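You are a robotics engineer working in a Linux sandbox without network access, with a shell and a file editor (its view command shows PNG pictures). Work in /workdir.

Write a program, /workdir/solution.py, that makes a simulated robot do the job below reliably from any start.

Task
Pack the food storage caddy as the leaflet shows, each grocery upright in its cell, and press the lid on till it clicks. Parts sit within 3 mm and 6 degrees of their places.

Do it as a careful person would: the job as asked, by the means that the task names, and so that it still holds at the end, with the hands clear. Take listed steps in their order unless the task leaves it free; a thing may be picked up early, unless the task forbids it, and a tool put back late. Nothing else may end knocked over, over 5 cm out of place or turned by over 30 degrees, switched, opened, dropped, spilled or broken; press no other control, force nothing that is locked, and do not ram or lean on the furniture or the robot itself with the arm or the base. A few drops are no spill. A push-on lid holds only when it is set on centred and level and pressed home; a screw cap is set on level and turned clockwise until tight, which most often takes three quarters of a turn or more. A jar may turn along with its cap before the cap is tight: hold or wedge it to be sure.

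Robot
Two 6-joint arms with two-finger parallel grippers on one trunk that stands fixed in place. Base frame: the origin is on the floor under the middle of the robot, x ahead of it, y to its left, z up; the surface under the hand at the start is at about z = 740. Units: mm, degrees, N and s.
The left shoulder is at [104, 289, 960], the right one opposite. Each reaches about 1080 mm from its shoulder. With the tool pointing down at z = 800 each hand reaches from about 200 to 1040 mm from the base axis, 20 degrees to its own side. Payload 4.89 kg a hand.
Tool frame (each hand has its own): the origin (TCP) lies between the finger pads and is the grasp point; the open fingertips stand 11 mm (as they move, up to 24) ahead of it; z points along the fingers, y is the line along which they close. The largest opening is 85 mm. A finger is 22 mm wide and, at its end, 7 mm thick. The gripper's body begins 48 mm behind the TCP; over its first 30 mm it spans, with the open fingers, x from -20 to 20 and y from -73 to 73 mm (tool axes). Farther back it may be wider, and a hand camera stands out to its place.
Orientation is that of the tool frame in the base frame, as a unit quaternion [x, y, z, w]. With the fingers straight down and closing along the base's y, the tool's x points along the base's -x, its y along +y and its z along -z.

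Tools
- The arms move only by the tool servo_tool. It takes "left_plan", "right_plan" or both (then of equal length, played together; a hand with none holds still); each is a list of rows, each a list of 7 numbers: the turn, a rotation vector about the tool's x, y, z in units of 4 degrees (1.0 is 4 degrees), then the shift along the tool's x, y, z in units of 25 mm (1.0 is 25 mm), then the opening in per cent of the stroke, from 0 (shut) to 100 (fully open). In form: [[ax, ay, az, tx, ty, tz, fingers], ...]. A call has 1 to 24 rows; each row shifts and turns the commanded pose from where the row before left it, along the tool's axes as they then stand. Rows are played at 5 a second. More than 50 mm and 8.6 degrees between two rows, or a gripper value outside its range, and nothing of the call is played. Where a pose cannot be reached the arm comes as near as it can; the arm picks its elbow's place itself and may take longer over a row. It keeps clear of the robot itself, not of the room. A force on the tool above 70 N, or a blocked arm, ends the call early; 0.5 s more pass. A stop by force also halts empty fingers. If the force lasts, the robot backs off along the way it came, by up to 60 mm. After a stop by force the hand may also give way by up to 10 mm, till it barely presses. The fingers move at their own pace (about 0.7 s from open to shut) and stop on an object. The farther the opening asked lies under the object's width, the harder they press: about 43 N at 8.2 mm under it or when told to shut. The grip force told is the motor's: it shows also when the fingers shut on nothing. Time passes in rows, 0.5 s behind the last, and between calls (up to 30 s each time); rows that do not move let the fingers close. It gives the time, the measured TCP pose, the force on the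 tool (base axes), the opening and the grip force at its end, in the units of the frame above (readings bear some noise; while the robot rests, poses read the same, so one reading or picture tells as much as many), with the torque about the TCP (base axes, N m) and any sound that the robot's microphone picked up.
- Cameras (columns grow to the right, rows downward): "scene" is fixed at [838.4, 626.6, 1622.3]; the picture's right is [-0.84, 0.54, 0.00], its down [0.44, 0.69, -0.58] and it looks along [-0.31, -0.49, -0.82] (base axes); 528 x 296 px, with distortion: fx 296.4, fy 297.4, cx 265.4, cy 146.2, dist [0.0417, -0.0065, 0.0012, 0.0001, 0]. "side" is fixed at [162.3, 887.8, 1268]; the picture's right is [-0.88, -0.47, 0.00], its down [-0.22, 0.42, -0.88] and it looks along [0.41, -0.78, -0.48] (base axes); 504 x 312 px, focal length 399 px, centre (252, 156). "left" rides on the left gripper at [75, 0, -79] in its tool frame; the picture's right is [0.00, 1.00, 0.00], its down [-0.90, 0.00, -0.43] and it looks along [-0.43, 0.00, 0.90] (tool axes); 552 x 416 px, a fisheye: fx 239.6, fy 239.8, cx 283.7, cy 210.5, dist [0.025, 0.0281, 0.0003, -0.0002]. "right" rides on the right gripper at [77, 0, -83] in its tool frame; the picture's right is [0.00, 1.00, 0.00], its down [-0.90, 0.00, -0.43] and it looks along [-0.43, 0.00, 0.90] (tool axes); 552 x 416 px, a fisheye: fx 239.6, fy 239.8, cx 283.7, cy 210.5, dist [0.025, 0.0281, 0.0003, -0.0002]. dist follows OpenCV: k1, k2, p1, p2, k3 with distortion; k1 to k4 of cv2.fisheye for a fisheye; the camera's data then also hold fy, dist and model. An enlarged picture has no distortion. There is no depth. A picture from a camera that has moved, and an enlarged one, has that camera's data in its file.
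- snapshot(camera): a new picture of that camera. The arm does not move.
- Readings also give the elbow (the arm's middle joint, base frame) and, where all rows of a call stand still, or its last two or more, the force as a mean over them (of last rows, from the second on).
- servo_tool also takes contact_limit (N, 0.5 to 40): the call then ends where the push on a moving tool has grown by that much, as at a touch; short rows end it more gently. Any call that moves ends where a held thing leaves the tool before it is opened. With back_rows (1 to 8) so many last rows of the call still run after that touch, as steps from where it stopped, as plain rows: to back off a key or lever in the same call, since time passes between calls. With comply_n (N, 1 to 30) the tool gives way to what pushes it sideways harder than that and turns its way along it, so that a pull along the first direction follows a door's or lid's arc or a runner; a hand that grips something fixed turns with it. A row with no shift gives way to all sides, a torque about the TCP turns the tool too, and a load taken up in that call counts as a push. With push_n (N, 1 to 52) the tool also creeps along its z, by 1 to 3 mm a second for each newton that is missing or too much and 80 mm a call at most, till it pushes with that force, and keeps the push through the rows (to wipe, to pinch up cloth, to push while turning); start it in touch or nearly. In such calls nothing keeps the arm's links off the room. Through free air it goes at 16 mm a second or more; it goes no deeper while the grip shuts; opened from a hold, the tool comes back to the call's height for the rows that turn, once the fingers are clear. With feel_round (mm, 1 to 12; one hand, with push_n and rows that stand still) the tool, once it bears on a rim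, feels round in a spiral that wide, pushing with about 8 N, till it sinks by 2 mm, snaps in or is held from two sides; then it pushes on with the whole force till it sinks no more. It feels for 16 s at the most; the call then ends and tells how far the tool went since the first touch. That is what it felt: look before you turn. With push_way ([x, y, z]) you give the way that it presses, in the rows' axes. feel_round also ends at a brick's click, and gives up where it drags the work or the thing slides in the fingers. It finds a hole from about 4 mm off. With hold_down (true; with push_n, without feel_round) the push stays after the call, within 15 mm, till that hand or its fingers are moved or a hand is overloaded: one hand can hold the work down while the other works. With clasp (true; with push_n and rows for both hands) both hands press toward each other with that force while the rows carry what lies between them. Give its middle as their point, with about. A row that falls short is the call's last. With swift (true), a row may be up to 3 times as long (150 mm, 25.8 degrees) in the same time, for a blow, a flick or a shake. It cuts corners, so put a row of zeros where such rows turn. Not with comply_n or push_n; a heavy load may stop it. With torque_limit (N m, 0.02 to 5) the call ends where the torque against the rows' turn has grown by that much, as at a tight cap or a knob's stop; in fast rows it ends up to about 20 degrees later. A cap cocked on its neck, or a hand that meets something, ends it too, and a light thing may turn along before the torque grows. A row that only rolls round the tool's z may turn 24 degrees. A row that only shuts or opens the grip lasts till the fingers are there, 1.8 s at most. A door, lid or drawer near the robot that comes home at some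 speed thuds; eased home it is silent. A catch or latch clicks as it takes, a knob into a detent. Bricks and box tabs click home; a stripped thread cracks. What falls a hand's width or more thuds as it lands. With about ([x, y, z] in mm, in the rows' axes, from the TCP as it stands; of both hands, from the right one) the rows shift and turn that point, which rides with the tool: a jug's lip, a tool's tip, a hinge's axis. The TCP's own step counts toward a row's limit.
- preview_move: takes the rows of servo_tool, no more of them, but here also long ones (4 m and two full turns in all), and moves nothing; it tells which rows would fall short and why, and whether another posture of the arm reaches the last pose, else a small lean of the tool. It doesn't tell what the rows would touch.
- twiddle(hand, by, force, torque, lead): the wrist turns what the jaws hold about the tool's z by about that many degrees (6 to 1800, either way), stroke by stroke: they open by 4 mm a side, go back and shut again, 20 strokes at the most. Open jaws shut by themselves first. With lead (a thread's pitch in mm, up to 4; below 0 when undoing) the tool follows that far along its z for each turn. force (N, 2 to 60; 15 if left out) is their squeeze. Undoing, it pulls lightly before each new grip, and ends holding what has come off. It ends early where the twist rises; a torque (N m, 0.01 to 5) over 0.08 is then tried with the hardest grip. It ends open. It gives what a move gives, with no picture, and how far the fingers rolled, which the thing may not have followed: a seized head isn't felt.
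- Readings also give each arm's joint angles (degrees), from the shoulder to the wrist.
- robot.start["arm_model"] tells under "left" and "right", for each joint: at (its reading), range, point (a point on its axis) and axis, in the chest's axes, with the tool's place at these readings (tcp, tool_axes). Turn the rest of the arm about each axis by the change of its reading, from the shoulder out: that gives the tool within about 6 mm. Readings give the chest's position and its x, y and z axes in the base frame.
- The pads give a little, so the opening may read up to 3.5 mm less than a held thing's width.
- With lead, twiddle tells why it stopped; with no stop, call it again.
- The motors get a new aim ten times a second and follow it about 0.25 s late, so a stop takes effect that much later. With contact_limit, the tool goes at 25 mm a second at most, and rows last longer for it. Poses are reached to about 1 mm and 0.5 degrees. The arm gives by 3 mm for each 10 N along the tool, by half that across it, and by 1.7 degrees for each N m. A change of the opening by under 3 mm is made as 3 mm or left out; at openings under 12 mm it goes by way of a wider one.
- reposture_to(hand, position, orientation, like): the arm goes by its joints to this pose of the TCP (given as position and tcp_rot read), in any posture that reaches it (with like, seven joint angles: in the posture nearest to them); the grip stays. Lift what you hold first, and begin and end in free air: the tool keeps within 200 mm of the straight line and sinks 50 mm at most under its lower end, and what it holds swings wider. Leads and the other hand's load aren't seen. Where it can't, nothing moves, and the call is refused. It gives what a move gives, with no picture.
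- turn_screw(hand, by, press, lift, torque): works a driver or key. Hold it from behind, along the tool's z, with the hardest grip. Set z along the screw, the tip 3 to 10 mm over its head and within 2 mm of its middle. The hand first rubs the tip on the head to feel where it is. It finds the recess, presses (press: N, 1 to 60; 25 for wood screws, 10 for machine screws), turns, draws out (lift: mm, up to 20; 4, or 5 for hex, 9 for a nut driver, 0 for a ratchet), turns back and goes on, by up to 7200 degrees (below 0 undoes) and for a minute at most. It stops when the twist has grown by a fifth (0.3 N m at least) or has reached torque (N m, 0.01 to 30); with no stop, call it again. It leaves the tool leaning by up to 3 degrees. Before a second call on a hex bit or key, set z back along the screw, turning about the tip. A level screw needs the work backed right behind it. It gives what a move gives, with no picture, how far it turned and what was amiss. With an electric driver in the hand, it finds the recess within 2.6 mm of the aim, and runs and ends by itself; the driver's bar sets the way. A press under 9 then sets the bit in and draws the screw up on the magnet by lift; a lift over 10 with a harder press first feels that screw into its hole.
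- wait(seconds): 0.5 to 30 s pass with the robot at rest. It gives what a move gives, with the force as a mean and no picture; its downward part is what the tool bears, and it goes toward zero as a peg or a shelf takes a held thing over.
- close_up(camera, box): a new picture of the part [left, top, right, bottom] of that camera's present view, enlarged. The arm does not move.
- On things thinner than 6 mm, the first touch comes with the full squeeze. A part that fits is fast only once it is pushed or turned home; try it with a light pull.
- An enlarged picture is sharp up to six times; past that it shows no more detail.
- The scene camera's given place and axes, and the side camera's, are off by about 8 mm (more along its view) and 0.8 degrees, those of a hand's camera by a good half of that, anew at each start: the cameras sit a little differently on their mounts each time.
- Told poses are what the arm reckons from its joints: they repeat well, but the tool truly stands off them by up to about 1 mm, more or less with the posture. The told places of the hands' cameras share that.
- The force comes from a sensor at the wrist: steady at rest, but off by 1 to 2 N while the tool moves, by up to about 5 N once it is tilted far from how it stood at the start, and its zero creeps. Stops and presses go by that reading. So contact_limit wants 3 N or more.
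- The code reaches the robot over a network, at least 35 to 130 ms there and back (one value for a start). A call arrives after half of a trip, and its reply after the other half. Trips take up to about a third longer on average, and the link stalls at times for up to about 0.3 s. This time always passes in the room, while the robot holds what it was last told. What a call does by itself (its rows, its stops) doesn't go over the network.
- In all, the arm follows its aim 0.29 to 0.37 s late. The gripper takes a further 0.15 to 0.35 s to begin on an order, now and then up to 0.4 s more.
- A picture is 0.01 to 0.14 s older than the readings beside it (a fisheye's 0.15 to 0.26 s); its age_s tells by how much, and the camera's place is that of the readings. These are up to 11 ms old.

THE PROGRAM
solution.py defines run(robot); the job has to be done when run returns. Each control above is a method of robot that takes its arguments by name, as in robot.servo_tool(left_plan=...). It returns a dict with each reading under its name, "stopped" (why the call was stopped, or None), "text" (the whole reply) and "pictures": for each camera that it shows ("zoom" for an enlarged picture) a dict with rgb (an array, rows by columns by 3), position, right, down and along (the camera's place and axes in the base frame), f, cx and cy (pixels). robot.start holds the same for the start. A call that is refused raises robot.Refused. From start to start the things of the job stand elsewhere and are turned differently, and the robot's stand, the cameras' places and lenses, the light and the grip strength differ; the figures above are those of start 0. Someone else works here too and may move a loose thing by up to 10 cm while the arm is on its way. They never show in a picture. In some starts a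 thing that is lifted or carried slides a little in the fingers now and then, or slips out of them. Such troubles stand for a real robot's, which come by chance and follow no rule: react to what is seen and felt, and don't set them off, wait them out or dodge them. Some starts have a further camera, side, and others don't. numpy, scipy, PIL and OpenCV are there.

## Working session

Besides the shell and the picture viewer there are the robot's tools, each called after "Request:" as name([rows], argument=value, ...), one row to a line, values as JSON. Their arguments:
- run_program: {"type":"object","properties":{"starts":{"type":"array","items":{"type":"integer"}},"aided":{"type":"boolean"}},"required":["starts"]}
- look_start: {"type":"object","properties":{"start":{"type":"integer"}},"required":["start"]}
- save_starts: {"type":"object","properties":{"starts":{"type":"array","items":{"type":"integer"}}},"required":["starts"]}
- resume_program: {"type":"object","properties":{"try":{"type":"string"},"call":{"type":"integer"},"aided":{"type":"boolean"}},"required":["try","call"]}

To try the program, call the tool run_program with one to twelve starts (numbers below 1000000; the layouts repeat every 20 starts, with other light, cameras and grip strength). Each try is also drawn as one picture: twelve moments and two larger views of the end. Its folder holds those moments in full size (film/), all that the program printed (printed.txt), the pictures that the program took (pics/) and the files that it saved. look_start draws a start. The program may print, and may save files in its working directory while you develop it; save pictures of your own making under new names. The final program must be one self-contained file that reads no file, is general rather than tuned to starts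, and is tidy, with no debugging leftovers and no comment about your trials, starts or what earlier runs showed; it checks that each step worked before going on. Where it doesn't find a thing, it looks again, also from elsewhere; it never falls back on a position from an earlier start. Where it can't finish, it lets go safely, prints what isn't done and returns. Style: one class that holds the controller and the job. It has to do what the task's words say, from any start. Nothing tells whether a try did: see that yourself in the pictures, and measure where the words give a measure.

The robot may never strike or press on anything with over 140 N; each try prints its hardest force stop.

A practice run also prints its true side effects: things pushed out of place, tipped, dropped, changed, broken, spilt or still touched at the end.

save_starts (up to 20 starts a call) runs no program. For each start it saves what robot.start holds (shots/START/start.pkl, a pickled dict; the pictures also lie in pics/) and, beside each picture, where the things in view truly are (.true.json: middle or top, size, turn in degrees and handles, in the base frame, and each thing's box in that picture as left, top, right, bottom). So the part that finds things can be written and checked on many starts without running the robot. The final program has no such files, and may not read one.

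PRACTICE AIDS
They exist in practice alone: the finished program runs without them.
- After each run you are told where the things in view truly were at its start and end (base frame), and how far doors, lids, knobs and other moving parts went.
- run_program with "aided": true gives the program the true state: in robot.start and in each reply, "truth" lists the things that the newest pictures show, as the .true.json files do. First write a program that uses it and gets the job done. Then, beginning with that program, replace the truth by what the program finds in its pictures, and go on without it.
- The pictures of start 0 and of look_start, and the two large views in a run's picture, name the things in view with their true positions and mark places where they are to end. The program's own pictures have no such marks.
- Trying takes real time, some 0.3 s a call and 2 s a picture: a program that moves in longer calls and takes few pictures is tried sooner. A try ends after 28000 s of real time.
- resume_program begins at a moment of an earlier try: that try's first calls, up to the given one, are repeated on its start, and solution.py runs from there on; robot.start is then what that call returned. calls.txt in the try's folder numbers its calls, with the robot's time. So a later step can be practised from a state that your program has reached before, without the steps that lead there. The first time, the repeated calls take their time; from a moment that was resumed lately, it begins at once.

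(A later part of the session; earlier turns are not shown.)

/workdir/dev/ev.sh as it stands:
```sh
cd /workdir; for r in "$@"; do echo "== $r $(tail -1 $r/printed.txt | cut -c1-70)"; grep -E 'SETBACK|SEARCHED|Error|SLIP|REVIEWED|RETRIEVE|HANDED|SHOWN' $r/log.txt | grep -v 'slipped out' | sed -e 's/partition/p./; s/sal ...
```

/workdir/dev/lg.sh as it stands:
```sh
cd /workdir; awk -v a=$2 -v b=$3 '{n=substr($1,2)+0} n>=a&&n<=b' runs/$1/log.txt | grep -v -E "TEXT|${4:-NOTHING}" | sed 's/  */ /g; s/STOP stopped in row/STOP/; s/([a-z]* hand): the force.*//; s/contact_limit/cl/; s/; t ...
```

Request:
resume_program(try="024_start51", call=92, aided=true)

```text
start 51: the program ran to its end; ended at 307 s after 77 calls; force stops 0; side effects: none; picture: runs/025_start51/film.png
truly, at the start (base frame, mm): storage caddy middle [536.0, -179.0, 770.0], turned 82.0 degrees; long partition middle [843.0, 113.0, 780.0], turned -86.0 degrees; short partition middle [808.0, 110.0, 780.0], turned -86.0 degrees; short partition middle [773.0, 108.0, 780.0], turned -86.0 degrees; tomato paste can middle [737.0, -65.0, 783.0], turned 47.0 degrees; tomato paste can middle [746.0, -314.0, 783.0], turned 14.0 degrees; saltine stack middle [744.0, -441.0, 783.0], turned 48.0 degrees; saltine stack middle [746.0, -204.0, 783.0], turned 172.0 degrees; salsa jar middle [582.0, -343.0, 780.0], turned -112.0 degrees; salsa jar middle [836.0, -453.0, 780.0], turned 7.0 degrees; caddy lid middle [528.0, 116.0, 777.0], turned -143.0 degrees; sardine tin middle [612.0, -535.0, 750.0], turned -2.0 degrees; partition block middle [807.0, 110.0, 748.0], turned -86.0 degrees; medium sauce bottle middle [655.0, 343.0, 799.0], turned -115.0 degrees; price ticket middle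 [582.0, 347.0, 770.0], turned -90.0 degrees; yellow mailer left inner wall middle [464.0, -636.0, 741.0], turned to 0.0 degrees (shut 90.0, open 0.0)
truly, at the end (base frame, mm): storage caddy middle [536.0, -179.0, 770.0], turned 82.0 degrees; long partition middle [535.0, -179.0, 779.0], turned -98.0 degrees; short partition middle [813.0, 112.0, 780.0], turned -85.0 degrees; short partition middle [778.0, 109.0, 780.0], turned -85.0 degrees; tomato paste can middle [731.0, -69.0, 783.0], turned 49.0 degrees; tomato paste can middle [746.0, -314.0, 783.0], turned 14.0 degrees; saltine stack middle [744.0, -441.0, 783.0], turned 48.0 degrees; saltine stack middle [746.0, -204.0, 783.0], turned 172.0 degrees; salsa jar middle [582.0, -343.0, 780.0], turned -112.0 degrees; salsa jar middle [836.0, -453.0, 780.0], turned 7.0 degrees; caddy lid middle [528.0, 116.0, 777.0], turned -143.0 degrees; yellow mailer left inner wall middle [464.0, -636.0, 741.0], turned to 0.0 degrees (shut 90.0, open 0.0); partition block middle [811.0, 112.0, 748.0], turned -85.0 degrees; yellow mailer left wall top middle [464.0, -670.0, 741.0], turned to 0.0 degrees (shut 90.0, open 0.0); sardine tin middle [612.0, -535.0, 750.0], turned -2.0 degrees; yellow mailer left outer wall middle [464.0, -705.0, 741.0], turned to 0.0 degrees (shut 90.0, open 0.0)
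truly, parts that move: yellow mailer left inner wall turns from 90 (shut) to 0 (open) degrees: 0 at the start, 0 to 0 on the way, 0 at the end; yellow mailer left wall top turns from 90 (shut) to 0 (open) degrees: 0 at the start, 0 to 0 on the way, 0 at the end; yellow mailer left outer wall turns from 90 (shut) to 0 (open) degrees: 0 at the start, 0 to 0 on the way, 0 at the end; yellow mailer left front ear turns from 90 (shut) to 0 (open) degrees: -0 at the start, -0 to -0 on the way, -0 at the end
Setback: the long partition had to be drawn clear.
Looking for the long partition.
```

Request:
resume_program(try="024_start53", call=153, aided=true)

```text
start 53: the program ran to its end; ended at 294 s after 33 calls; force stops 0; side effects: none; picture: runs/026_start53/film.png
truly, at the start (base frame, mm): storage caddy middle [519.0, 12.0, 770.0], turned 174.0 degrees; long partition middle [727.0, 264.0, 780.0], turned -85.0 degrees; short partition middle [692.0, 261.0, 780.0], turned -85.0 degrees; short partition middle [657.0, 258.0, 780.0], turned -85.0 degrees; tomato paste can middle [376.0, -231.0, 783.0], turned -76.0 degrees; tomato paste can middle [563.0, -191.0, 783.0], turned -150.0 degrees; saltine stack middle [692.0, -238.0, 783.0], turned 118.0 degrees; saltine stack middle [698.0, -62.0, 783.0], turned 165.0 degrees; salsa jar middle [698.0, 23.0, 780.0], turned 147.0 degrees; salsa jar middle [454.0, -156.0, 780.0], turned 100.0 degrees; caddy lid middle [392.0, 234.0, 777.0], turned -98.0 degrees; hot sauce bottle middle [637.0, 443.0, 799.0], turned -105.0 degrees; medium sauce bottle middle [555.0, 443.0, 799.0], turned -115.0 degrees; partition block middle [690.0, 261.0, 748.0], turned -85.0 degrees; mild sauce bottle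 middle [719.0, 443.0, 799.0], turned -80.0 degrees; price ticket middle [482.0, 447.0, 770.0], turned -90.0 degrees
truly, at the end (base frame, mm): storage caddy middle [518.0, 11.0, 770.0], turned 174.0 degrees; long partition middle [518.0, 11.0, 779.0], turned -6.0 degrees; short partition middle [551.0, 8.0, 779.0], turned 84.0 degrees; short partition middle [485.0, 15.0, 779.0], turned 85.0 degrees; tomato paste can middle [376.0, -231.0, 783.0], turned -76.0 degrees; tomato paste can middle [563.0, -191.0, 783.0], turned -150.0 degrees; saltine stack middle [692.0, -238.0, 783.0], turned 118.0 degrees; saltine stack middle [698.0, -62.0, 783.0], turned 165.0 degrees; salsa jar middle [698.0, 23.0, 780.0], turned 147.0 degrees; salsa jar middle [454.0, -156.0, 780.0], turned 100.0 degrees; caddy lid middle [392.0, 234.0, 777.0], turned -98.0 degrees; partition block middle [697.0, 262.0, 748.0], turned -85.0 degrees; yellow mailer left back ear middle [456.0, -613.0, 741.0], turned to 0.0 degrees (shut 90.0, open 0.0); yellow mailer left wall top middle [364.0, -570.0, 741.0], turned to 0.0 degrees (shut 90.0, open 0.0); yellow mailer left inner wall middle [364.0, -536.0, 741.0], turned to 0.0 degrees (shut 90.0, open 0.0); medium sauce bottle middle [555.0, 443.0, 799.0], turned -115.0 degrees
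truly, parts that move: yellow mailer left back ear turns from 90 (shut) to 0 (open) degrees: 0 at the start, 0 to 0 on the way, 0 at the end; yellow mailer left wall top turns from 90 (shut) to 0 (open) degrees: 0 at the start, 0 to 0 on the way, 0 at the end; yellow mailer left inner wall turns from 90 (shut) to 0 (open) degrees: 0 at the start, 0 to 0 on the way, 0 at the end; yellow mailer left outer wall turns from 90 (shut) to 0 (open) degrees: 0 at the start, 0 to 0 on the way, 0 at the end; yellow mailer left lid wing turns from 90 (shut) to 0 (open) degrees: 0 at the start, 0 to 0 on the way, 0 at the end
```

Request:
resume_program(try="024_start54", call=93, aided=true)

```text
start 54: the program ran to its end; ended at 842 s after 367 calls; force stops 0; side effects: none; picture: runs/027_start54/film.png
truly, at the start (base frame, mm): storage caddy middle [551.0, -45.0, 770.0], turned -91.0 degrees; long partition middle [761.0, 96.0, 780.0], turned -86.0 degrees; short partition middle [726.0, 94.0, 780.0], turned -86.0 degrees; short partition middle [691.0, 92.0, 780.0], turned -86.0 degrees; tomato paste can middle [397.0, -19.0, 783.0], turned 3.0 degrees; tomato paste can middle [446.0, -201.0, 783.0], turned 7.0 degrees; saltine stack middle [333.0, -210.0, 783.0], turned -121.0 degrees; saltine stack middle [406.0, -109.0, 783.0], turned -44.0 degrees; salsa jar middle [687.0, -100.0, 780.0], turned 73.0 degrees; salsa jar middle [763.0, -316.0, 780.0], turned -59.0 degrees; caddy lid middle [520.0, 227.0, 777.0], turned -88.0 degrees; hot sauce bottle middle [637.0, 393.0, 799.0], turned -105.0 degrees; mild sauce bottle middle [719.0, 393.0, 799.0], turned -80.0 degrees; medium sauce bottle middle [555.0, 393.0, 799.0], turned -115.0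 degrees; medium sauce bottle middle [637.0, 475.0, 799.0], turned -30.0 degrees; hot sauce bottle middle [719.0, 475.0, 799.0], turned -15.0 degrees
truly, at the end (base frame, mm): storage caddy middle [551.0, -45.0, 770.0], turned -91.0 degrees; long partition middle [790.0, 99.0, 768.0], turned -85.0 degrees; short partition middle [722.0, 94.0, 780.0], turned -85.0 degrees; short partition middle [688.0, 91.0, 780.0], turned -85.0 degrees; tomato paste can middle [397.0, -19.0, 783.0], turned 3.0 degrees; tomato paste can middle [446.0, -201.0, 783.0], turned 7.0 degrees; saltine stack middle [333.0, -210.0, 783.0], turned -121.0 degrees; saltine stack middle [406.0, -109.0, 783.0], turned -44.0 degrees; salsa jar middle [687.0, -100.0, 780.0], turned 73.0 degrees; salsa jar middle [763.0, -316.0, 780.0], turned -59.0 degrees; caddy lid middle [520.0, 227.0, 777.0], turned -88.0 degrees; leaflet middle [901.0, -56.0, 873.0], turned -91.0 degrees; partition block middle [724.0, 94.0, 748.0], turned -85.0 degrees; mild sauce bottle middle [719.0, 393.0, 799.0], turned -80.0 degrees; sardine tin middle [512.0, -485.0, 750.0], turned -2.0 degrees; yellow mailer left inner wall middle [364.0, -586.0, 741.0], turned to 0.0 degrees (shut 90.0, open 0.0)
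truly, parts that move: yellow mailer left inner wall turns from 90 (shut) to 0 (open) degrees: 0 at the start, 0 to 0 on the way, 0 at the end; yellow mailer left back ear turns from 90 (shut) to 0 (open) degrees: 0 at the start, 0 to 0 on the way, 0 at the end; yellow mailer left wall top turns from 90 (shut) to 0 (open) degrees: 0 at the start, 0 to 0 on the way, 0 at the end; yellow mailer left outer wall turns from 90 (shut) to 0 (open) degrees: 0 at the start, 0 to 0 on the way, 0 at the end
Setback: the long partition could not be got at.
Looking for the long partition.
Setback: the long partition could not be got at.
Looking for the long partition.
Setback: the long partition could not be got at.
Looking for the long partition.
Setback: the long partition was not caught by the fingers.
Looking for the long partition.
Setback: the long partition could not be got at.
Looking for the long partition.
Setback: the long partition had to be drawn clear.
Looking for the long partition.
Setback: the long partition could not be got at.
Looking for the long partition.
Setback: the long partition could not be got at.
Looking for the long partition.
Setback: the long partition was not caught by the fingers.
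Looking for the long partition.
Setback: the long partition had to be drawn clear.

                           ^^^^^^^^^^^^^^^^^^^^^^^^^^^^^^^^^^^^^^^
TimeoutError: too many searches
```

```bash
cd /workdir && sh dev/ev.sh runs/027_start54 | grep -v -E 'Timeout|nsearch' | cut -c1-122; grep -A14 'SETBACK (draw)' runs/027_start54/log.txt | grep -E ' mv |MOVED long' | sed 's/  */ /g; s/STOP stopped in row/STOP/; s/([a-z]* hand): .*//' | cut -c1-140 | head -16
```

```text
== runs/027_start54 
[60] RETRIEVE long p. cost 18.1 right tilt 0 roll -110 grip [ 1. -22. 63.] [-0.04 0.99 0.09] gape 44.0 skew 0 tight 10.0
[66] SETBACK the long p. could not be got at
[98] SEARCHED long p. fallen [789. 106. 778.] tilt 38 err [ 4. -8. 1.] true tilt 53
[98] RETRIEVE long p. cost 3.5 left tilt 5 roll -75 grip [-0. 0. 79.] [ 0. -0. -1.] gape 23 skew 33 tight 0.0
[102] SETBACK the long p. could not be got at
[131] SEARCHED long p. fallen [790. 105. 776.] tilt 39 err [ 4. -7. 1.] true tilt 56
[131] RETRIEVE long p. cost 4.4 left tilt 6 roll -72 grip [41. 0. 59.] [ 0. -0. -1.] gape 23 skew 33 tight 0.0
[135] SETBACK the long p. could not be got at
[164] SEARCHED long p. fallen [790. 106. 776.] tilt 41 err [ 4. -8. 1.] true tilt 57
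[164] RETRIEVE long p. cost 4.6 left tilt 8 roll 102 grip [41. -0. 59.] [ 0. 0. -1.] gape 23 skew 33 tight 0.0
[171] SETBACK the long p. was not caught by the fingers
[200] SEARCHED long p. fallen [789. 108. 766.] tilt 69 err [ 1. -9. 3.] true tilt 70
[200] RETRIEVE long p. cost 8.7 left tilt 0 roll 12 grip [ 2. -18. 73.] [-0.07 0.93 -0.37] gape 44.0 skew 0 tight 0.0
[204] SETBACK the long p. could not be got at
[233] SEARCHED long p. fallen [785. 105. 770.] tilt 75 err [ 5. -6. -1.] true tilt 70
[233] RETRIEVE long p. cost 10.8 right tilt 30 roll -24 grip [ -0. -24. 59.] [0. 0.97 0.26] gape 44.0 skew 0 tight 0.0
[233] SETBACK (draw)
[239] SETBACK the long p. had to be drawn clear
[269] SEARCHED long p. fallen [789. 107. 767.] tilt 67 err [ 1. -9. 2.] true tilt 71
[269] RETRIEVE long p. cost 8.7 left tilt 0 roll 13 grip [ 1. -15. 72.] [-0.06 0.92 -0.39] gape 44.0 skew 0 tight 0.0
[274] SETBACK the long p. could not be got at
[332] SEARCHED long p. fallen [789. 107. 767.] tilt 70 err [ 1. -9. 2.] true tilt 71
[332] RETRIEVE long p. cost 14.5 left tilt 0 roll 12 grip [ 1. -18. 72.] [-0.06 0.94 -0.34] gape 44.0 skew 0 tight 0.0
[336] SETBACK the long p. could not be got at
[365] SEARCHED long p. fallen [785. 104. 769.] tilt 71 err [ 5. -6. -0.] true tilt 71
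[365] RETRIEVE long p. cost 11.1 right tilt 34 roll -23 grip [ 0. -24. 59.] [0. 0.97 0.26] gape 44.0 skew 0 tight 0.0
[374] SETBACK the long p. was not caught by the fingers
[420] SEARCHED long p. fallen [789. 108. 766.] tilt 67 err [ 1. -9. 2.] true tilt 71
[420] RETRIEVE long p. cost 18.8 right tilt 38 roll -26 grip [ 0. -24. 59.] [-0. 0.97 0.26] gape 44.0 skew 0 tight 1.3
[420] SETBACK (draw)
[426] SETBACK the long p. had to be drawn clear
[234] mv l [796.3 65.7 910. ] yaw -90.0 e [ 0.1 -0.9 -0.7] [ 0.2 0.2 -0.2] F [-0.7, 0.0, 0.1] w 85.1 0.0 t 484.9 
[235] mv l [796.3 65.7 865.9] yaw -90.0 {'opening': 0} e [ 0.3 -1.1 -1.1] [ 0.2 0.1 -0.2] F [-0.4, -0.1, -0.2] w 0.0 26.6 t 486.2 
[236] mv l [796.3 65.7 807.9] yaw -90.0 {'contact_limit': 5} e [-0.2 -0.8 -0.3] [ 0.2 0.1 -0.2] F [0.6, 0.0, 1.1] w 0.0 27.0 t 489.9 
[237] mv l [796.3 65.7 789.9] yaw -90.0 {'contact_limit': 4} e [-0.1 -0.5 -7.8] [ 0.2 0.2 -0.2] F [-0.9, 0.5, 1.5] w 0.0 27.0 t 493.1 STOP 1
[238] mv l [809.3 59. 797.7] yaw -89.8 {'push_n': 6} e [ 0.1 -0.2 -1.7] [-0.1 -0.1 0.2] F [-1.2, 0.5, 6.0] w 0.0 26.7 t 494.6 
[239] mv l [809.1 59.1 869.4] yaw -90.0 e [ 0.8 -0.6 1.3] [-0. -0.2 0.1] F [-0.1, 0.5, -0.2] w 0.0 26.7 t 496.3 
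[240] mv l [809.1 59.1 910. ] yaw -90.0 e [ 0.5 -0.6 1.5] [-0.1 -0.2 0.1] F [-0.2, 0.0, -0.5] w 0.0 27.5 t 497.4 
[241] mv l [ 751.1 100.1 1060.7] yaw -0.0 {'opening': 85.3} e [1.1 1.1 1.1] [ 0.3 -0.3 0.1] F [-0.6, 0.1, -0.2] w 85.1 0.0 t 500.9 
[243] mv l [ 764.6 192.3 1020. ] yaw -80.0 {'opening': 85.3} e [ 1.2 -0.8 0.5] [-0.1 -0.2 0.2] F [-1.1, 0.8, 0.5] w 85.1 0.0 t 504.2 
[245] mv l [ 753.4 125. 1020. ] yaw -40.0 {'opening': 85.3} e [ 1.2 -0.2 1. ] [ 0. -0.3 -0.1] F [-0.2, 1.0, -0.3] w 85.1 0.0 t 506.6 
[247] mv l [ 696.7 180.7 1020. ] yaw -0.0 {'opening': 85.3} e [0.1 0.8 1.7] [-0. -0.1 0.1] F [0.8, -0.3, -0.2] w 85.1 0.1 t 509.4 
[421] mv l [796.8 68.7 910. ] yaw -90.0 e [-0.8 -0.5 0.6] [-0.1 0.1 0.2] F [-0.4, 0.1, -0.3] w 85.1 0.1 t 828.9 
[422] mv l [796.8 68.7 865.6] yaw -90.0 {'opening': 0} e [-0.6 0.1 1. ] [0.1 0.2 0.2] F [-1.2, 0.2, 0.2] w 0.0 29.3 t 830.9 
[423] mv l [796.8 68.7 807.6] yaw -90.0 {'contact_limit': 5} e [-0.8 -0.1 1.1] [0.1 0.2 0.2] F [0.0, -0.5, 1.0] w 0.0 28.3 t 834.6 
[424] mv l [796.8 68.7 789.6] yaw -90.0 {'contact_limit': 4} e [-0.8 0.1 -7.6] [0.1 0.2 0.2] F [-0.6, 0.4, 2.0] w 0.0 28.6 t 837.6 STOP 11 
[425] mv l [811.6 65. 797.2] yaw -90.2 {'push_n': 6} e [-0.4 -0.1 -1.1] [-0.6 -0.1 0.2] F [-3.7, -0.7, 3.8] w 0.0 28.1 t 839.1 
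```

```bash
cd /workdir; ls; ls dev; ls runs | tail -12; wc -l dev/main.py; cat dev/mk.sh; cat dev/x_res.py
```

```text
__pycache__
dev
pics
runs
shots
solution.py
start0
v
a1.py
a2.py
a3.py
a4.py
a5.py
a6.py
a7.py
acc.py
allfit.py
b1.py
b2.py
b3.py
b4.py
ba.py
base.py
c1.py
c2.py
c3.py
c4.py
cad0.py
cad1.py
cadv.py
ct.py
ct2.py
drops.py
ed.py
ev.sh
fin.py
ft.py
gv.py
lf.py
lg.sh
loc.py
lt.py
lv.py
lv3.py
main.py
main_v1.py
main_v2.py
main_v3.py
main_v4.py
main_v5.py
main_v6.py
main_v7.py
main_v8.py
mk.sh
mont.py
ob.py
pr.py
refit.py
runloc.sh
sh.py
shl.py
shl2.py
summ.py
t1.py
t2.py
t3.py
t4.py
tail.py
tr.py
x_drop.py
x_pinch.py
x_rec.py
x_res.py
x_slip.py
022_start48
022_start49
023_start45
024_start50
024_start51
024_start52
024_start53
024_start54
024_start55
025_start51
026_start53
027_start54
1370 dev/main.py
cd /workdir; cat dev/main.py dev/tail.py $1 > solution.py; python -m py_compile solution.py

def resumed(robot, run, index, hand):
    D = pickle.load(open('/workdir/runs/%s/fits.pkl' % run, 'rb')); l = D['located'][index]
    first = pickle.load(open('/workdir/shots/5/start.pkl', 'rb'))
    class R:
        start = first; Refused = robot.Refused
        def __getattr__(w, n): return getattr(robot, n)
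    s = Dev(R()); s.reading = robot.start if 'left_position' in robot.start else robot.wait(seconds=0.5)
    s.aim = {h: s.tool(h) for h in SIDE}; s.hand = hand; s.mount, s.bracket, s.table_colour = D['mount'], D['bracket'], D['table']
    s.views = [SimpleNamespace(held=None, **v) for v in D['views']]; s.lens = {v.hand: v for v in s.views}
    mk = lambda name, at, state='standing': SimpleNamespace(name=name, kind=KINDS[name], pose=at, thin='partition' in name, state=state, step=None, origin=None, tried=[])
    s.things = [mk(n, at) for n, at in l['known']]; s.things.insert(1, mk(l['name'], l['at'], 'fallen')); s.caddy = s.things[0]
    s.rack = SimpleNamespace(kind=RACK, pose=l['rack']); s.map_foreign_things(); s.calls = 60
    return s
CASES = {'024_start51': (1, 'left'), '024_start53': (1, 'left'), '024_start54': (1, 'left'), '020_start37': (1, 'left')}
def run(robot):
    import re
    def gap(run):
        T = pickle.load(open('/workdir/runs/%s/fits.pkl' % run, 'rb')); v = T['located'][CASES[run][0]]['views'][-1]
        return norm(v['told'][:3, 3] - robot.start['pictures'][v['hand']]['position']) if v['hand'] in robot.start['pictures'] else 1e9, v['hand']
    name = min(CASES, key=gap); s = resumed(robot, name, CASES[name][0], gap(name)[1]); s.most = 9
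    thing = s.things[1]; inside = [t for t in s.things[2:] if t.name != 'lid' and s.in_caddy(t.pose[:3, 3])]
    for t in inside:
        t.state = 'packed'; t.step = min(s.steps, key=lambda st: apart(s.caddy.pose @ st.seat, t.pose) + 99 * (st.name != t.name)); t.grip = s.grip_of(t.kind, 0)
    s.steps_left()[0].attempts = 1
    try:
        while thing.state != 'packed': s.pack(s.steps_left()[0])
    except Exception: s.note(traceback.format_exc()); print(traceback.format_exc()[-100:])
    s.save()
```

```bash
cd /workdir; sed -n 1,480p dev/main.py
```

```text
"""Packs the food storage caddy as its leaflet shows and presses the lid on.

Units are mm, degrees and N. A pose is a 4 x 4 matrix in the base frame. A thing's own
frame lies in the middle of its foot, with x along its length and z up.
"""
from contextlib import suppress
from itertools import combinations, product
from types import SimpleNamespace

import cv2
import numpy as np
from numpy.linalg import inv, norm
from scipy.optimize import least_squares
from scipy.spatial import KDTree
from scipy.spatial.transform import Rotation


def pose(position=(0, 0, 0), turn=(0, 0, 0)):
    matrix = np.eye(4)
    matrix[:3, :3] = Rotation.from_rotvec(turn, degrees=True).as_matrix()
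    matrix[:3, 3] = position
    return matrix


def downward(position, yaw=0, lean=0):
    """A tool pose with the fingers down; a lean tips them away from the camera's side."""
    return pose(position, (0, 0, yaw)) @ pose(turn=(0, 180 - lean, 0))


def raised(matrix, by):
    return pose((0, 0, by)) @ matrix


def placed(matrix, points):
    return np.asarray(points, float) @ matrix[:3, :3].T + matrix[:3, 3]


def turn_of(matrix):
    return Rotation.from_matrix(matrix[:3, :3]).as_rotvec(degrees=True)


def yaw_of(matrix):
    return np.degrees(np.arctan2(-matrix[0, 1], matrix[1, 1]))


def tilt_of(matrix):
    """How far a pose's z is off the vertical, whether it points up or down."""
    return np.degrees(np.arccos(min(1, abs(matrix[2, 2]))))


def wrapped(angle, period=360):
    return (angle + period / 2) % period - period / 2


def apart(first, second):
    return norm(first[:2, 3] - second[:2, 3])


def upright(matrix, yaw):
    return pose(matrix[:3, 3], (0, 0, yaw))


def levelled(matrix):
    return upright(matrix, yaw_of(matrix))


def outside(x, y, yaw, half_x, half_y):
    """How far points lie outside a turned rectangle, or a disc if half_y is None."""
    if half_y is None:
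        return np.hypot(x, y) - half_x
    turned = (x + 1j * y) * np.exp(-1j * np.radians(yaw))
    return np.maximum(abs(turned.real) - half_x, abs(turned.imag) - half_y)


def fingertip(gap):
    """How far the fingertips stand ahead of the TCP at this opening."""
    return np.interp(gap, (0, 25, 51, 70, STROKE), (23.8, 23.3, 20.7, 16.5, 10.8))


def box(xs, ys, zs):
    return np.array(list(product(xs, ys, zs)), float)


def rounded(half_x, half_y, radius, *heights):
    """Points round a rectangle with rounded corners, at each of the heights."""
    angles = np.radians(np.arange(0, 360, 7.5 if radius > 10 else 22.5) + 3.75)
    way = np.c_[np.cos(angles), np.sin(angles)]
    rim = way * radius + np.sign(way) * (half_x - radius, half_y - radius)
    return np.vstack([np.c_[rim, np.full(len(rim), z)] for z in heights])


def circles(radius, *heights):
    return rounded(radius, radius, radius, *heights)


def top_edges(*spans):
    """The upper faces of a partition: its tab and, on both sides, the spans of its body."""
    sides = [box(np.multiply(span, side), (-1.5, 1.5), [50]) for span in spans for side in (1, -1)]
    return [box((-13, 13), (-1.5, 1.5), [70])] + sides


def plate(colour, half):
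    """The body and the tab of a partition."""
    return [(colour, box((-half, half), (-1.5, 1.5), (0, 50))),
            (colour, np.r_[box((-18, 18), [0], [50]), box((-13, 13), [0], [70])])]


def gripper(gap):
    """Points on the fingers, the body and the camera of a hand, in its tool frame."""
    half, tip = gap / 2, fingertip(gap)
    side = np.r_[box(np.linspace(-11, 11, 5), (half, half + 7), np.linspace(-10, tip, 6)),
                 box((-18, 0, 18), (half + 2, half + 12, half + 22), [-15]),
                 box((-20, 0, 20), (half + 12, half + 32), [-40]),
                 box((-20, 0, 20), (0, 25, 50, 73), (-48, -78)),
                 box((50, 75, 100), (0, 25), (-55, -100))]
    return np.r_[side, side * (1, -1, 1), circles(45, -100, -150, -200)[::4]]


def lettering(word, width, height):
    """A word as it is printed, at four pixels to the millimetre."""
    image = cv2.putText(np.zeros((60, 400), np.uint8), word, (5, 45), cv2.FONT_HERSHEY_SIMPLEX, 1.5, 255, 5)
    x, y, w, h = cv2.boundingRect(image)
    image = cv2.resize(image[y:y + h, x:x + w], (4 * width, 4 * height), interpolation=cv2.INTER_AREA)
    return cv2.GaussianBlur(np.pad(image, 8).astype(np.float32), (0, 0), 1.5)


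SIDE = {"left": 1, "right": -1}
OTHER = {"left": "right", "right": "left"}
TABLE = 740.0
CARRY = 125.0           # height of a carried thing's foot over the table
FLOOR = 4.0             # thickness of the caddy's floor
TAB = 34.0              # width of a partition's tab
STROKE = 85.3
MEETING = (480, 0, 1010)    # where one hand passes a thing to the other
ATTEMPTS = 15
HOPELESS = 45           # the cost from which on a hold is not tried

# An outline is found where its tint falls by about its contrast from the inside to the outside.
# The tint weighs red, green and blue, each relative to the table's, and a redness that holds in shadow.
GREEN = ((-1, 1, 0, 0), 0.2)
BLUE = ((0, -1, 1, 0), 0.2)
RED = ((0, 0, 0, 1), 0.3)
NOT_RED = ((0, 0, 0, -1), 0.3)
CREAM = ((1, 0, 0, 0), 0.3)
FROSTED = ((0.5, -0.7, 0.5, 0), 0.06)
ANY = (None, 0.25)

# marks: how a thing is told from afar, as (colour, height, half length, half width or None
#   for a disc, weight of that patch, weight against the same colour round it).
# parts: convex point sets with their colours, by which it is told however it lies.
# outlines: convex point sets with their tints, by which it is measured from near.
# crest: the footprint of what stands up over its body.
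# period: the turn after which it is the same again; 0 for a round thing.
# depth: how far below its top the fingertips take it; gape: their opening on the way there.
KINDS = {
    "caddy": SimpleNamespace(
        period=180, height=60, base=0, body=rounded(102, 68.5, 4, 0, 60), footprint=(102, 68.5), crest=None,
        parts=[], carried=None,
        marks=[("other", 3, 100, 66, 0.5, 0.5), ("other", 58, 100, 66, 0.5, 0.5),
               ("grey", 3, 100, 66, 0.3, 0), ("blue", 68, 30, 30, -2, 0)],
        outlines=[(rounded(102, 68.5, 4, 58.6), FROSTED), (rounded(102, 68.5, 4, 1, 58.6), FROSTED)]),
    "long partition": SimpleNamespace(
        period=180, height=70, base=5, body=box((-97.5, 97.5), (-1.5, 1.5), (0, 50)), footprint=(97.5, 1.5),
        crest=(18, 1.5), width=3, depth=15, gape=20, free=14, parts=plate("blue", 97.5),
        marks=[("blue", 45, 95, 2, 1, 1), ("wood", 17, 95, 20, 0.5, 0)],
        outlines=[(face, BLUE) for face in top_edges((18, 29), (38, 97.5))], carried=None),
    "short partition": SimpleNamespace(
        period=180, height=70, base=5, body=box((-64, 64), (-1.5, 1.5), (0, 50)), footprint=(64, 1.5),
        crest=(18, 1.5), width=3, depth=15, gape=20, free=14, parts=plate("green", 64),
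        marks=[("green", 45, 62, 2, 1, 1), ("wood", 17, 95, 20, 1, 0)],
        outlines=[(face, GREEN) for face in top_edges((18, 64))], carried=None),
    "saltine stack": SimpleNamespace(
        period=90, height=86, base=0, body=rounded(24.5, 24.5, 3, 0, 86), footprint=(24.3, 24.3),
        crest=None, width=48.5, depth=24, gape=70, free=58,
        parts=[("cream", box((-24, 24), (-24, 24), (0.5, 85.5)))],
        marks=[("cream", 86, 22, 22, 0.6, 0), ("cream", 40, 22, 22, 0.4, 0),
               ("other", 86, 22, 22, 0, 0.7), ("red", 35, 26, None, -2, 0)],
        outlines=[(np.r_[rounded(24.3, 24.3, 3, 83), rounded(22, 22, 2, 86)], CREAM)],
        carried=[(np.r_[rounded(24.3, 24.3, 3, 3, 83), rounded(22, 22, 2, 86)], ANY)]),
    "can": SimpleNamespace(
        period=0, height=86, base=0, body=circles(26, 0, 86), footprint=(26.2, None),
        crest=None, width=52, depth=24, gape=72, free=62,
        parts=[("red", circles(26, 5, 68)[::3]), ("cream", circles(26, 68, 82)[::3]),
               ("grey", circles(25, 85.5)[::3])],
        marks=[("grey", 86, 23, None, 0.7, 0.7), ("red", 35, 26, None, 2, 0)],
        outlines=[(circles(26.4, 86), ANY), (circles(25.9, 68), NOT_RED), (circles(25.9, 5.2, 68), RED)],
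        carried=[(circles(25.9, 68), NOT_RED), (circles(25.9, 5.2, 68), RED)]),
    "jar": SimpleNamespace(
        period=0, height=80, base=0, body=circles(26, 0, 80), footprint=(26, None),
        crest=None, width=49, depth=18, gape=70, free=59,
        parts=[("green", circles(25, 64, 80)[::3]), ("red or green", circles(25.5, 1, 79)[::3]),
               ("red", circles(25, 1, 60)[::3])],
        marks=[("green", 80, 22, None, 1, 1)],
        outlines=[(circles(24.4, 79), GREEN)],
        carried=[(np.r_[circles(24.5, 79), circles(25.6, 64)], GREEN)]),
    "lid": SimpleNamespace(
        period=180, height=74, base=0, body=rounded(106, 72.5, 4, 0, 52), footprint=(106, 72.5),
        crest=(35, 7), width=13, depth=18, gape=40, free=35,
        parts=3 * [("blue", box((-34, 34), (-6.5, 6.5), (51, 73)))]
        + [("other", np.r_[box((-106, 106), (-72, 72), [1]), box((-102, 102), (-68, 68), [50])])],
        marks=[("blue", 68, 31, 5, 0.7, 0.7), ("grey", 45, 95, 62, 0.4, 0)],
        outlines=[(np.r_[rounded(34.5, 6.8, 3, 51.2, 70.5), rounded(32.5, 4.8, 2, 73.5)], BLUE)], carried=None),
}
RACK = SimpleNamespace(body=box((-105, 105), (-53, 53), (0, 16)), footprint=(105, 53), crest=None)

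# The leaflet, in the caddy's frame (its label is on the -y wall): each part's foot, and the
# yaw of the hand that sets it there clear of the partitions' tabs.
LEAFLET = [
    ("long partition", (0, 0, FLOOR), 0),
    ("short partition", (-33.5, 0, FLOOR), 90),
    ("short partition", (33.5, 0, FLOOR), 90),
    ("saltine stack", (0, -33.5, FLOOR), 90),
    ("saltine stack", (0, 33.5, FLOOR), 90),
    ("can", (-67, -33.5, FLOOR), 45),
    ("can", (-67, 33.5, FLOOR), -45),
    ("jar", (67, -33.5, FLOOR), -45),
    ("jar", (67, 33.5, FLOOR), 45),
    ("lid", (0, 0, 51), 0),
]

# How far a fit may take a thing from its guess: along and about its own x, y and z.
STEADY = np.array([2.5, 2.5, 1.5, 0.1, 0.1, 1])
STANDING = np.array([10, 10, 1.5, 0.1, 0.1, 6])
LEANING = np.array([15, 8, 1.5, 4, 0.5, 4])
SEATED = np.array([6, 6, 4, 1, 1, 4])
HELD = np.array([3, 1, 14, 0.3, 0.4, 1])
EDGE_ON = np.array([3, 1, 0.1, 0.3, 0.1, 1])
ASKEW = np.array([8, 1, 14, 1, 15, 2])
FACE_ON = np.array([16, 1, 14, 1, 15, 2])
OFFERED = np.array([12, 6, 3, 4, 4, 4])

# Distance, yaw and lean of the views that are taken round a spot.
STEEP = [(420, 0, 0), (330, -70, 0), (290, -35, -15), (330, 0, -25), (290, 35, -15), (330, 70, 0), (330, 0, 20)]
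ASLANT = [(420, 0, 0), (330, -80, 20), (300, -40, 10), (330, 0, -35), (300, 40, 10), (330, 80, 20), (330, 0, 25)]


class CaddyPacker:
    def __init__(self, robot):
        self.robot = robot
        self.setbacks = (RuntimeError, robot.Refused)
        self.reading = robot.start
        self.aim = {hand: self.tool(hand) for hand in SIDE}
        self.opening = dict.fromkeys(SIDE, STROKE)
        self.hand = None
        self.held = None
        self.heard = ""
        self.chance = np.random.default_rng(0)
        self.steps = [SimpleNamespace(name=name, seat=pose(foot, (0, 0, yaw)), attempts=0, stuck=0, tolerance=2.2)
                      for name, foot, yaw in LEAFLET]
        self.things = []
        self.caddy = self.rack = self.foreign = None
        self.lens, self.bracket, self.mount, self.table_colour = {}, {}, {}, {}
        for hand in SIDE:
            picture = robot.start["pictures"][hand]
            self.lens[hand] = self.view_of(picture, hand)
            told = self.lens[hand].told
            self.bracket[hand] = inv(self.tool(hand)) @ told
            self.mount[hand] = pose(placed(inv(told), picture["position"]))

    # ---------------------------------------------------------------- moving

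    def tool(self, hand):
        turn = Rotation.from_quat(self.reading[hand + "_tcp_rot"]).as_rotvec(degrees=True)
        return pose(self.reading[hand + "_position"], turn)

    def wrist(self, hand, tool):
        """At this tool pose: how much farther the arm could stretch, and the roll of its last joint."""
        shoulder = np.add(self.reading["chest position"], self.robot.start["arm_model"][hand]["point"][0])
        centre = tool[:3, 3] - 242 * tool[:3, 2] - shoulder
        bearing = np.arctan2(centre[1], centre[0]) + SIDE[hand] * np.arcsin(134 / max(134, norm(centre[:2])))
        link = np.cross(tool[:3, 2], (-np.sin(bearing), np.cos(bearing), 0))
        link /= norm(link)
        x, y, _ = -link @ tool[:3, :3]
        return SimpleNamespace(spare=817 - norm(centre - 100 * link), roll=np.degrees(np.arctan2(y, x)))

    def move(self, goal, opening=None, step=45, rest=0, **options):
        """Takes the working hand straight to a pose; tells why it stopped short, if it did."""
        hand, start = self.hand, self.aim[self.hand]
        if opening is not None:
            self.opening[hand] = opening
        fingers = float(np.clip(100 * self.opening[hand] / STROKE, 0, 100))
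        shift, turn = goal[:3, 3] - start[:3, 3], turn_of(inv(start) @ goal)
        count = max(1, int(np.ceil(max(norm(shift) / step, norm(turn) / 8))))
        rows = []
        for i in range(count):
            axes = (start @ pose(turn=turn * i / count))[:3, :3]
            rows.append([*(turn / count / 4).tolist(), *(shift @ axes / count / 25).tolist(), fingers])
        rows += [[0, 0, 0, 0, 0, 0, fingers]] * rest
        for i in range(0, len(rows), 24):
            self.reading = self.robot.servo_tool(**{hand + "_plan": rows[i:i + 24]}, **options)
            self.heard += str(self.reading.get("heard") or "")
            stopped = self.reading["stopped"]
            if not stopped and "out of reach" in self.reading["text"]:
                stopped = "out of reach"
            if stopped:
                break
        error = inv(goal) @ self.tool(hand)
        astray = stopped or norm(error[:3, 3]) > 2.5 or norm(turn_of(error)) > 0.8
        self.aim[hand] = self.tool(hand) if astray else goal
        empty = self.reading[hand + "_gripper_width"] < self.opening[hand] + 1.3 or "left the tool" in str(stopped)
        if self.held and empty:
            raise self.mislaid(self.let_go(), "slipped out of the fingers")
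        return stopped

    def go(self, goal, roughly=False, **options):
        """A move through free air, which has to get there or, roughly, as near as the arm can."""
        for _ in range(2):
            stopped = self.move(goal, **options)
            if stopped and not (roughly and stopped == "out of reach"):
                raise RuntimeError(f"the {self.hand} hand did not get through ({stopped.split(';')[0]})")
            if stopped or self.aim[self.hand] is goal:
                break

    def settle(self, goal):
        """Goes to a pose and takes out the servo's remaining error."""
        self.go(goal, rest=1)
        for _ in range(3):
            error = inv(self.tool(self.hand)) @ goal
            if norm(error[:2, 3]) < 0.35 and norm(turn_of(error)) < 0.2:
                break
            self.go(self.aim[self.hand] @ pose(0.7 * error[:3, 3], 0.7 * turn_of(error)), rest=1)

    def level(self):
        """The height from which on the hand and its load pass over all things."""
        return TABLE + CARRY + (max(45, self.held.grip[2, 3]) if self.held else 45)

    def rise(self):
        start = self.aim[self.hand]
        if start[2, 3] < self.level() - 5:
            self.move(raised(start, self.level() - start[2, 3]), step=25)

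    def travel(self, goal, **options):
        """Goes to a pose over the tops of all things, and the wrist by way of its middle."""
        far = apart(self.aim[self.hand], goal) > 15 or norm(turn_of(inv(self.aim[self.hand]) @ goal)) > 15
        if far:
            self.rise()
        over = raised(goal, max(0, self.level() - goal[2, 3]))
        for _ in range(2):
            start = self.aim[self.hand]
            roll = self.wrist(self.hand, goal).roll - self.wrist(self.hand, start).roll
            if abs(roll) > 120:
                self.go(pose((over[:3, 3] - start[:3, 3]) / 2) @ start @ pose(turn=(0, 0, -roll / 2)), roughly=True)
        if far and goal[2, 3] < self.level() - 5:
            self.go(over, roughly=True)
        self.go(goal, **options)

    def park(self):
        self.travel(downward((450, 560 * SIDE[self.hand], 1100)), opening=STROKE)

    def use(self, hand):
        """Makes this the working hand; the other one waits at its own side."""
        if hand != self.hand:
            if self.hand:
                self.park()
            self.hand = hand

    def use_for(self, spot):
        """Changes to the hand on a spot's side, if this one is empty and would be awkward over it."""
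        if not self.held and self.effort(self.hand, downward((*spot, self.level() + 100))) > 0:
            self.use("left" if spot[1] > 0 else "right")

    # ---------------------------------------------------------------- cameras

    def view_of(self, picture, hand):
        told = np.eye(4)
        axes = np.transpose([picture["right"], picture["down"], picture["along"]])
        told[:3, :3] = Rotation.from_matrix(axes).as_matrix()
        told[:3, 3] = self.reading[hand + "_position"]
        return SimpleNamespace(
            hand=hand, told=told, rgb=picture["rgb"], gap=self.reading[hand + "_gripper_width"],
            held=self.held, focal=np.array([picture["f"], picture.get("fy", picture["f"])]),
            centre=np.array([picture["cx"], picture["cy"]]) - 0.5,
            bend=picture["dist"][:4] if picture.get("model") == "fisheye" else None)

    def eye(self, view):
        return view.told @ self.mount[view.hand]

    @staticmethod
    def bent(lens, angle):
        return angle * np.polyval([*lens.bend[::-1], 1], angle ** 2)

    def pixels(self, lens, points):
        """Where points, given in a camera's own frame, lie in its picture."""
        if lens.bend is None:
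            scale = 1 / np.maximum(points[..., 2], 1e-3)
        else:
            aside = np.hypot(points[..., 0], points[..., 1]) + 1e-9
            scale = self.bent(lens, np.arctan2(aside, points[..., 2])) / aside
        return points[..., :2] * scale[..., None] * lens.focal + lens.centre

    def rays(self, lens, pixels):
        """The directions, in a fisheye camera's own frame, that its pixels look along."""
        flat = (np.asarray(pixels, float) - lens.centre) / lens.focal
        aside = norm(flat, axis=-1, keepdims=True) + 1e-9
        angles = np.linspace(0, 1.6, 2000)
        angle = np.interp(aside, self.bent(lens, angles), angles)
        return np.concatenate([flat / aside * np.sin(angle), np.cos(angle)], -1)

    def project(self, view, points):
        return self.pixels(view, placed(inv(self.eye(view)), points))

    @staticmethod
    def sample(image, pixels):
        return cv2.remap(image, np.array(pixels, np.float32, ndmin=3), None, cv2.INTER_LINEAR)

    def snapshot(self):
        return self.view_of(self.robot.snapshot(camera=self.hand)["pictures"][self.hand], self.hand)

    def close_up(self, points):
        """An enlarged picture that takes in these points."""
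        hand, lens = self.hand, self.lens[self.hand]
        seen = placed(inv(self.tool(hand) @ self.bracket[hand] @ self.mount[hand]), points)
        flat = np.clip(seen[:, :2] / np.maximum(seen[:, 2:], 1), (-1.3, -0.9), (1.3, 0.75))
        middle, half = (flat.max(0) + flat.min(0)) / 2, np.ptp(flat, axis=0).max() / 2 + 0.08
        wanted = np.r_[middle - half, middle + half]

        def miss(edges):
            corners = self.rays(lens, list(product(edges[::2], edges[1::2])))
            corners = corners[:, :2] / corners[:, 2:]
            return np.r_[corners.min(0), corners.max(0)] - wanted

        edges = least_squares(miss, self.pixels(lens, np.c_[wanted.reshape(2, 2), (1, 1)]).ravel()).x
        edges = np.clip(np.round(edges), 0, lens.rgb.shape[1::-1] * 2).astype(int).tolist()
        return self.view_of(self.robot.close_up(camera=hand, box=edges)["pictures"]["zoom"], hand)

    def unhidden(self, view, blocks=()):
        """The pixels that are not covered by the gripper or by these convex point sets."""
        mask = np.ones(view.rgb.shape[:2], np.uint8)
        if view.bend is not None:
            mask = cv2.circle(mask * 0, view.centre.astype(int).tolist(), 275, 1, -1)
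        half = view.gap / 2
        finger = box((-12.5, 12.5), (half - 1, half + 13), (-22, fingertip(view.gap) + 1.5))
        links = np.r_[box((-18, 18), (half + 1, half + 22), [-15]), box((-20, 20), (12, half + 32), [-42])]
        parts = [finger, links, finger * (1, -1, 1), links * (1, -1, 1), box((-300, 20), (-150, 150), [-42])]
        tool = view.told @ inv(self.bracket[view.hand])
        for points in [placed(tool, part) for part in parts] + list(blocks):
            hull = cv2.convexHull(np.clip(self.project(view, points), -2e4, 2e4).astype(np.int32))
            cv2.fillConvexPoly(mask, hull, 0)
        if view.bend is not None:
            mask[int(self.project(view, placed(tool, (20, 0, -42)))[1]):] = 0
        return mask.astype(np.float32)

    def aim_camera(self, target, distance, yaw, lean):
        """The tool pose at which the camera has a point in the clear part of its picture."""
        eye = downward((0, 0, 0), yaw, lean) @ self.bracket[self.hand] @ self.mount[self.hand]
        return downward(target - placed(eye, np.multiply((0, -0.17, 0.98), distance)), yaw, lean)

    def stand_at(self, tool):
        """Rests at this pose or the nearest one that the arm reaches, clear of the leaflet's stand."""
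        if tool[0, 3] > 740:
            tool = raised(tool, max(0, self.level() + 110 - tool[2, 3]))
        inward = np.array([60, 420 * SIDE[self.hand], 0]) - tool[:3, 3] * (1, 1, 0)
        while self.wrist(self.hand, tool).spare < 15:
            tool = pose(10 * inward / norm(inward)) @ tool
        self.rise()
        self.travel(tool, roughly=True, opening=None if self.held else STROKE, rest=2)

    def pictures_from(self, tools):
        views = []
        for tool in tools:
            self.stand_at(tool)
            views.append(self.snapshot())
        return views

    def look_round(self, spot, views):
        """Pictures of a spot on the table from many sides."""
        return self.pictures_from([self.aim_camera((*spot, TABLE), distance + 70 * bool(self.held), yaw, lean)
                                   for distance, yaw, lean in views])

    def survey(self, hand):
        """Pictures of this hand's half of the table."""
        self.use(hand)
        side = SIDE[hand]
        corners = [(470, 0, 0), (760, 40, 60), (810, 200, 0), (790, 340, -70), (480, 350, -30)]
        return (self.look_round((645, 190 * side), STEEP)
                + self.pictures_from([downward((x, y * side, 1060), yaw * side, -5) for x, y, yaw in corners]))

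    def calibrate(self, views):
        """Finds how a hand's camera truly sits: rays to the same speck have to meet."""
        hand = views[0].hand
```

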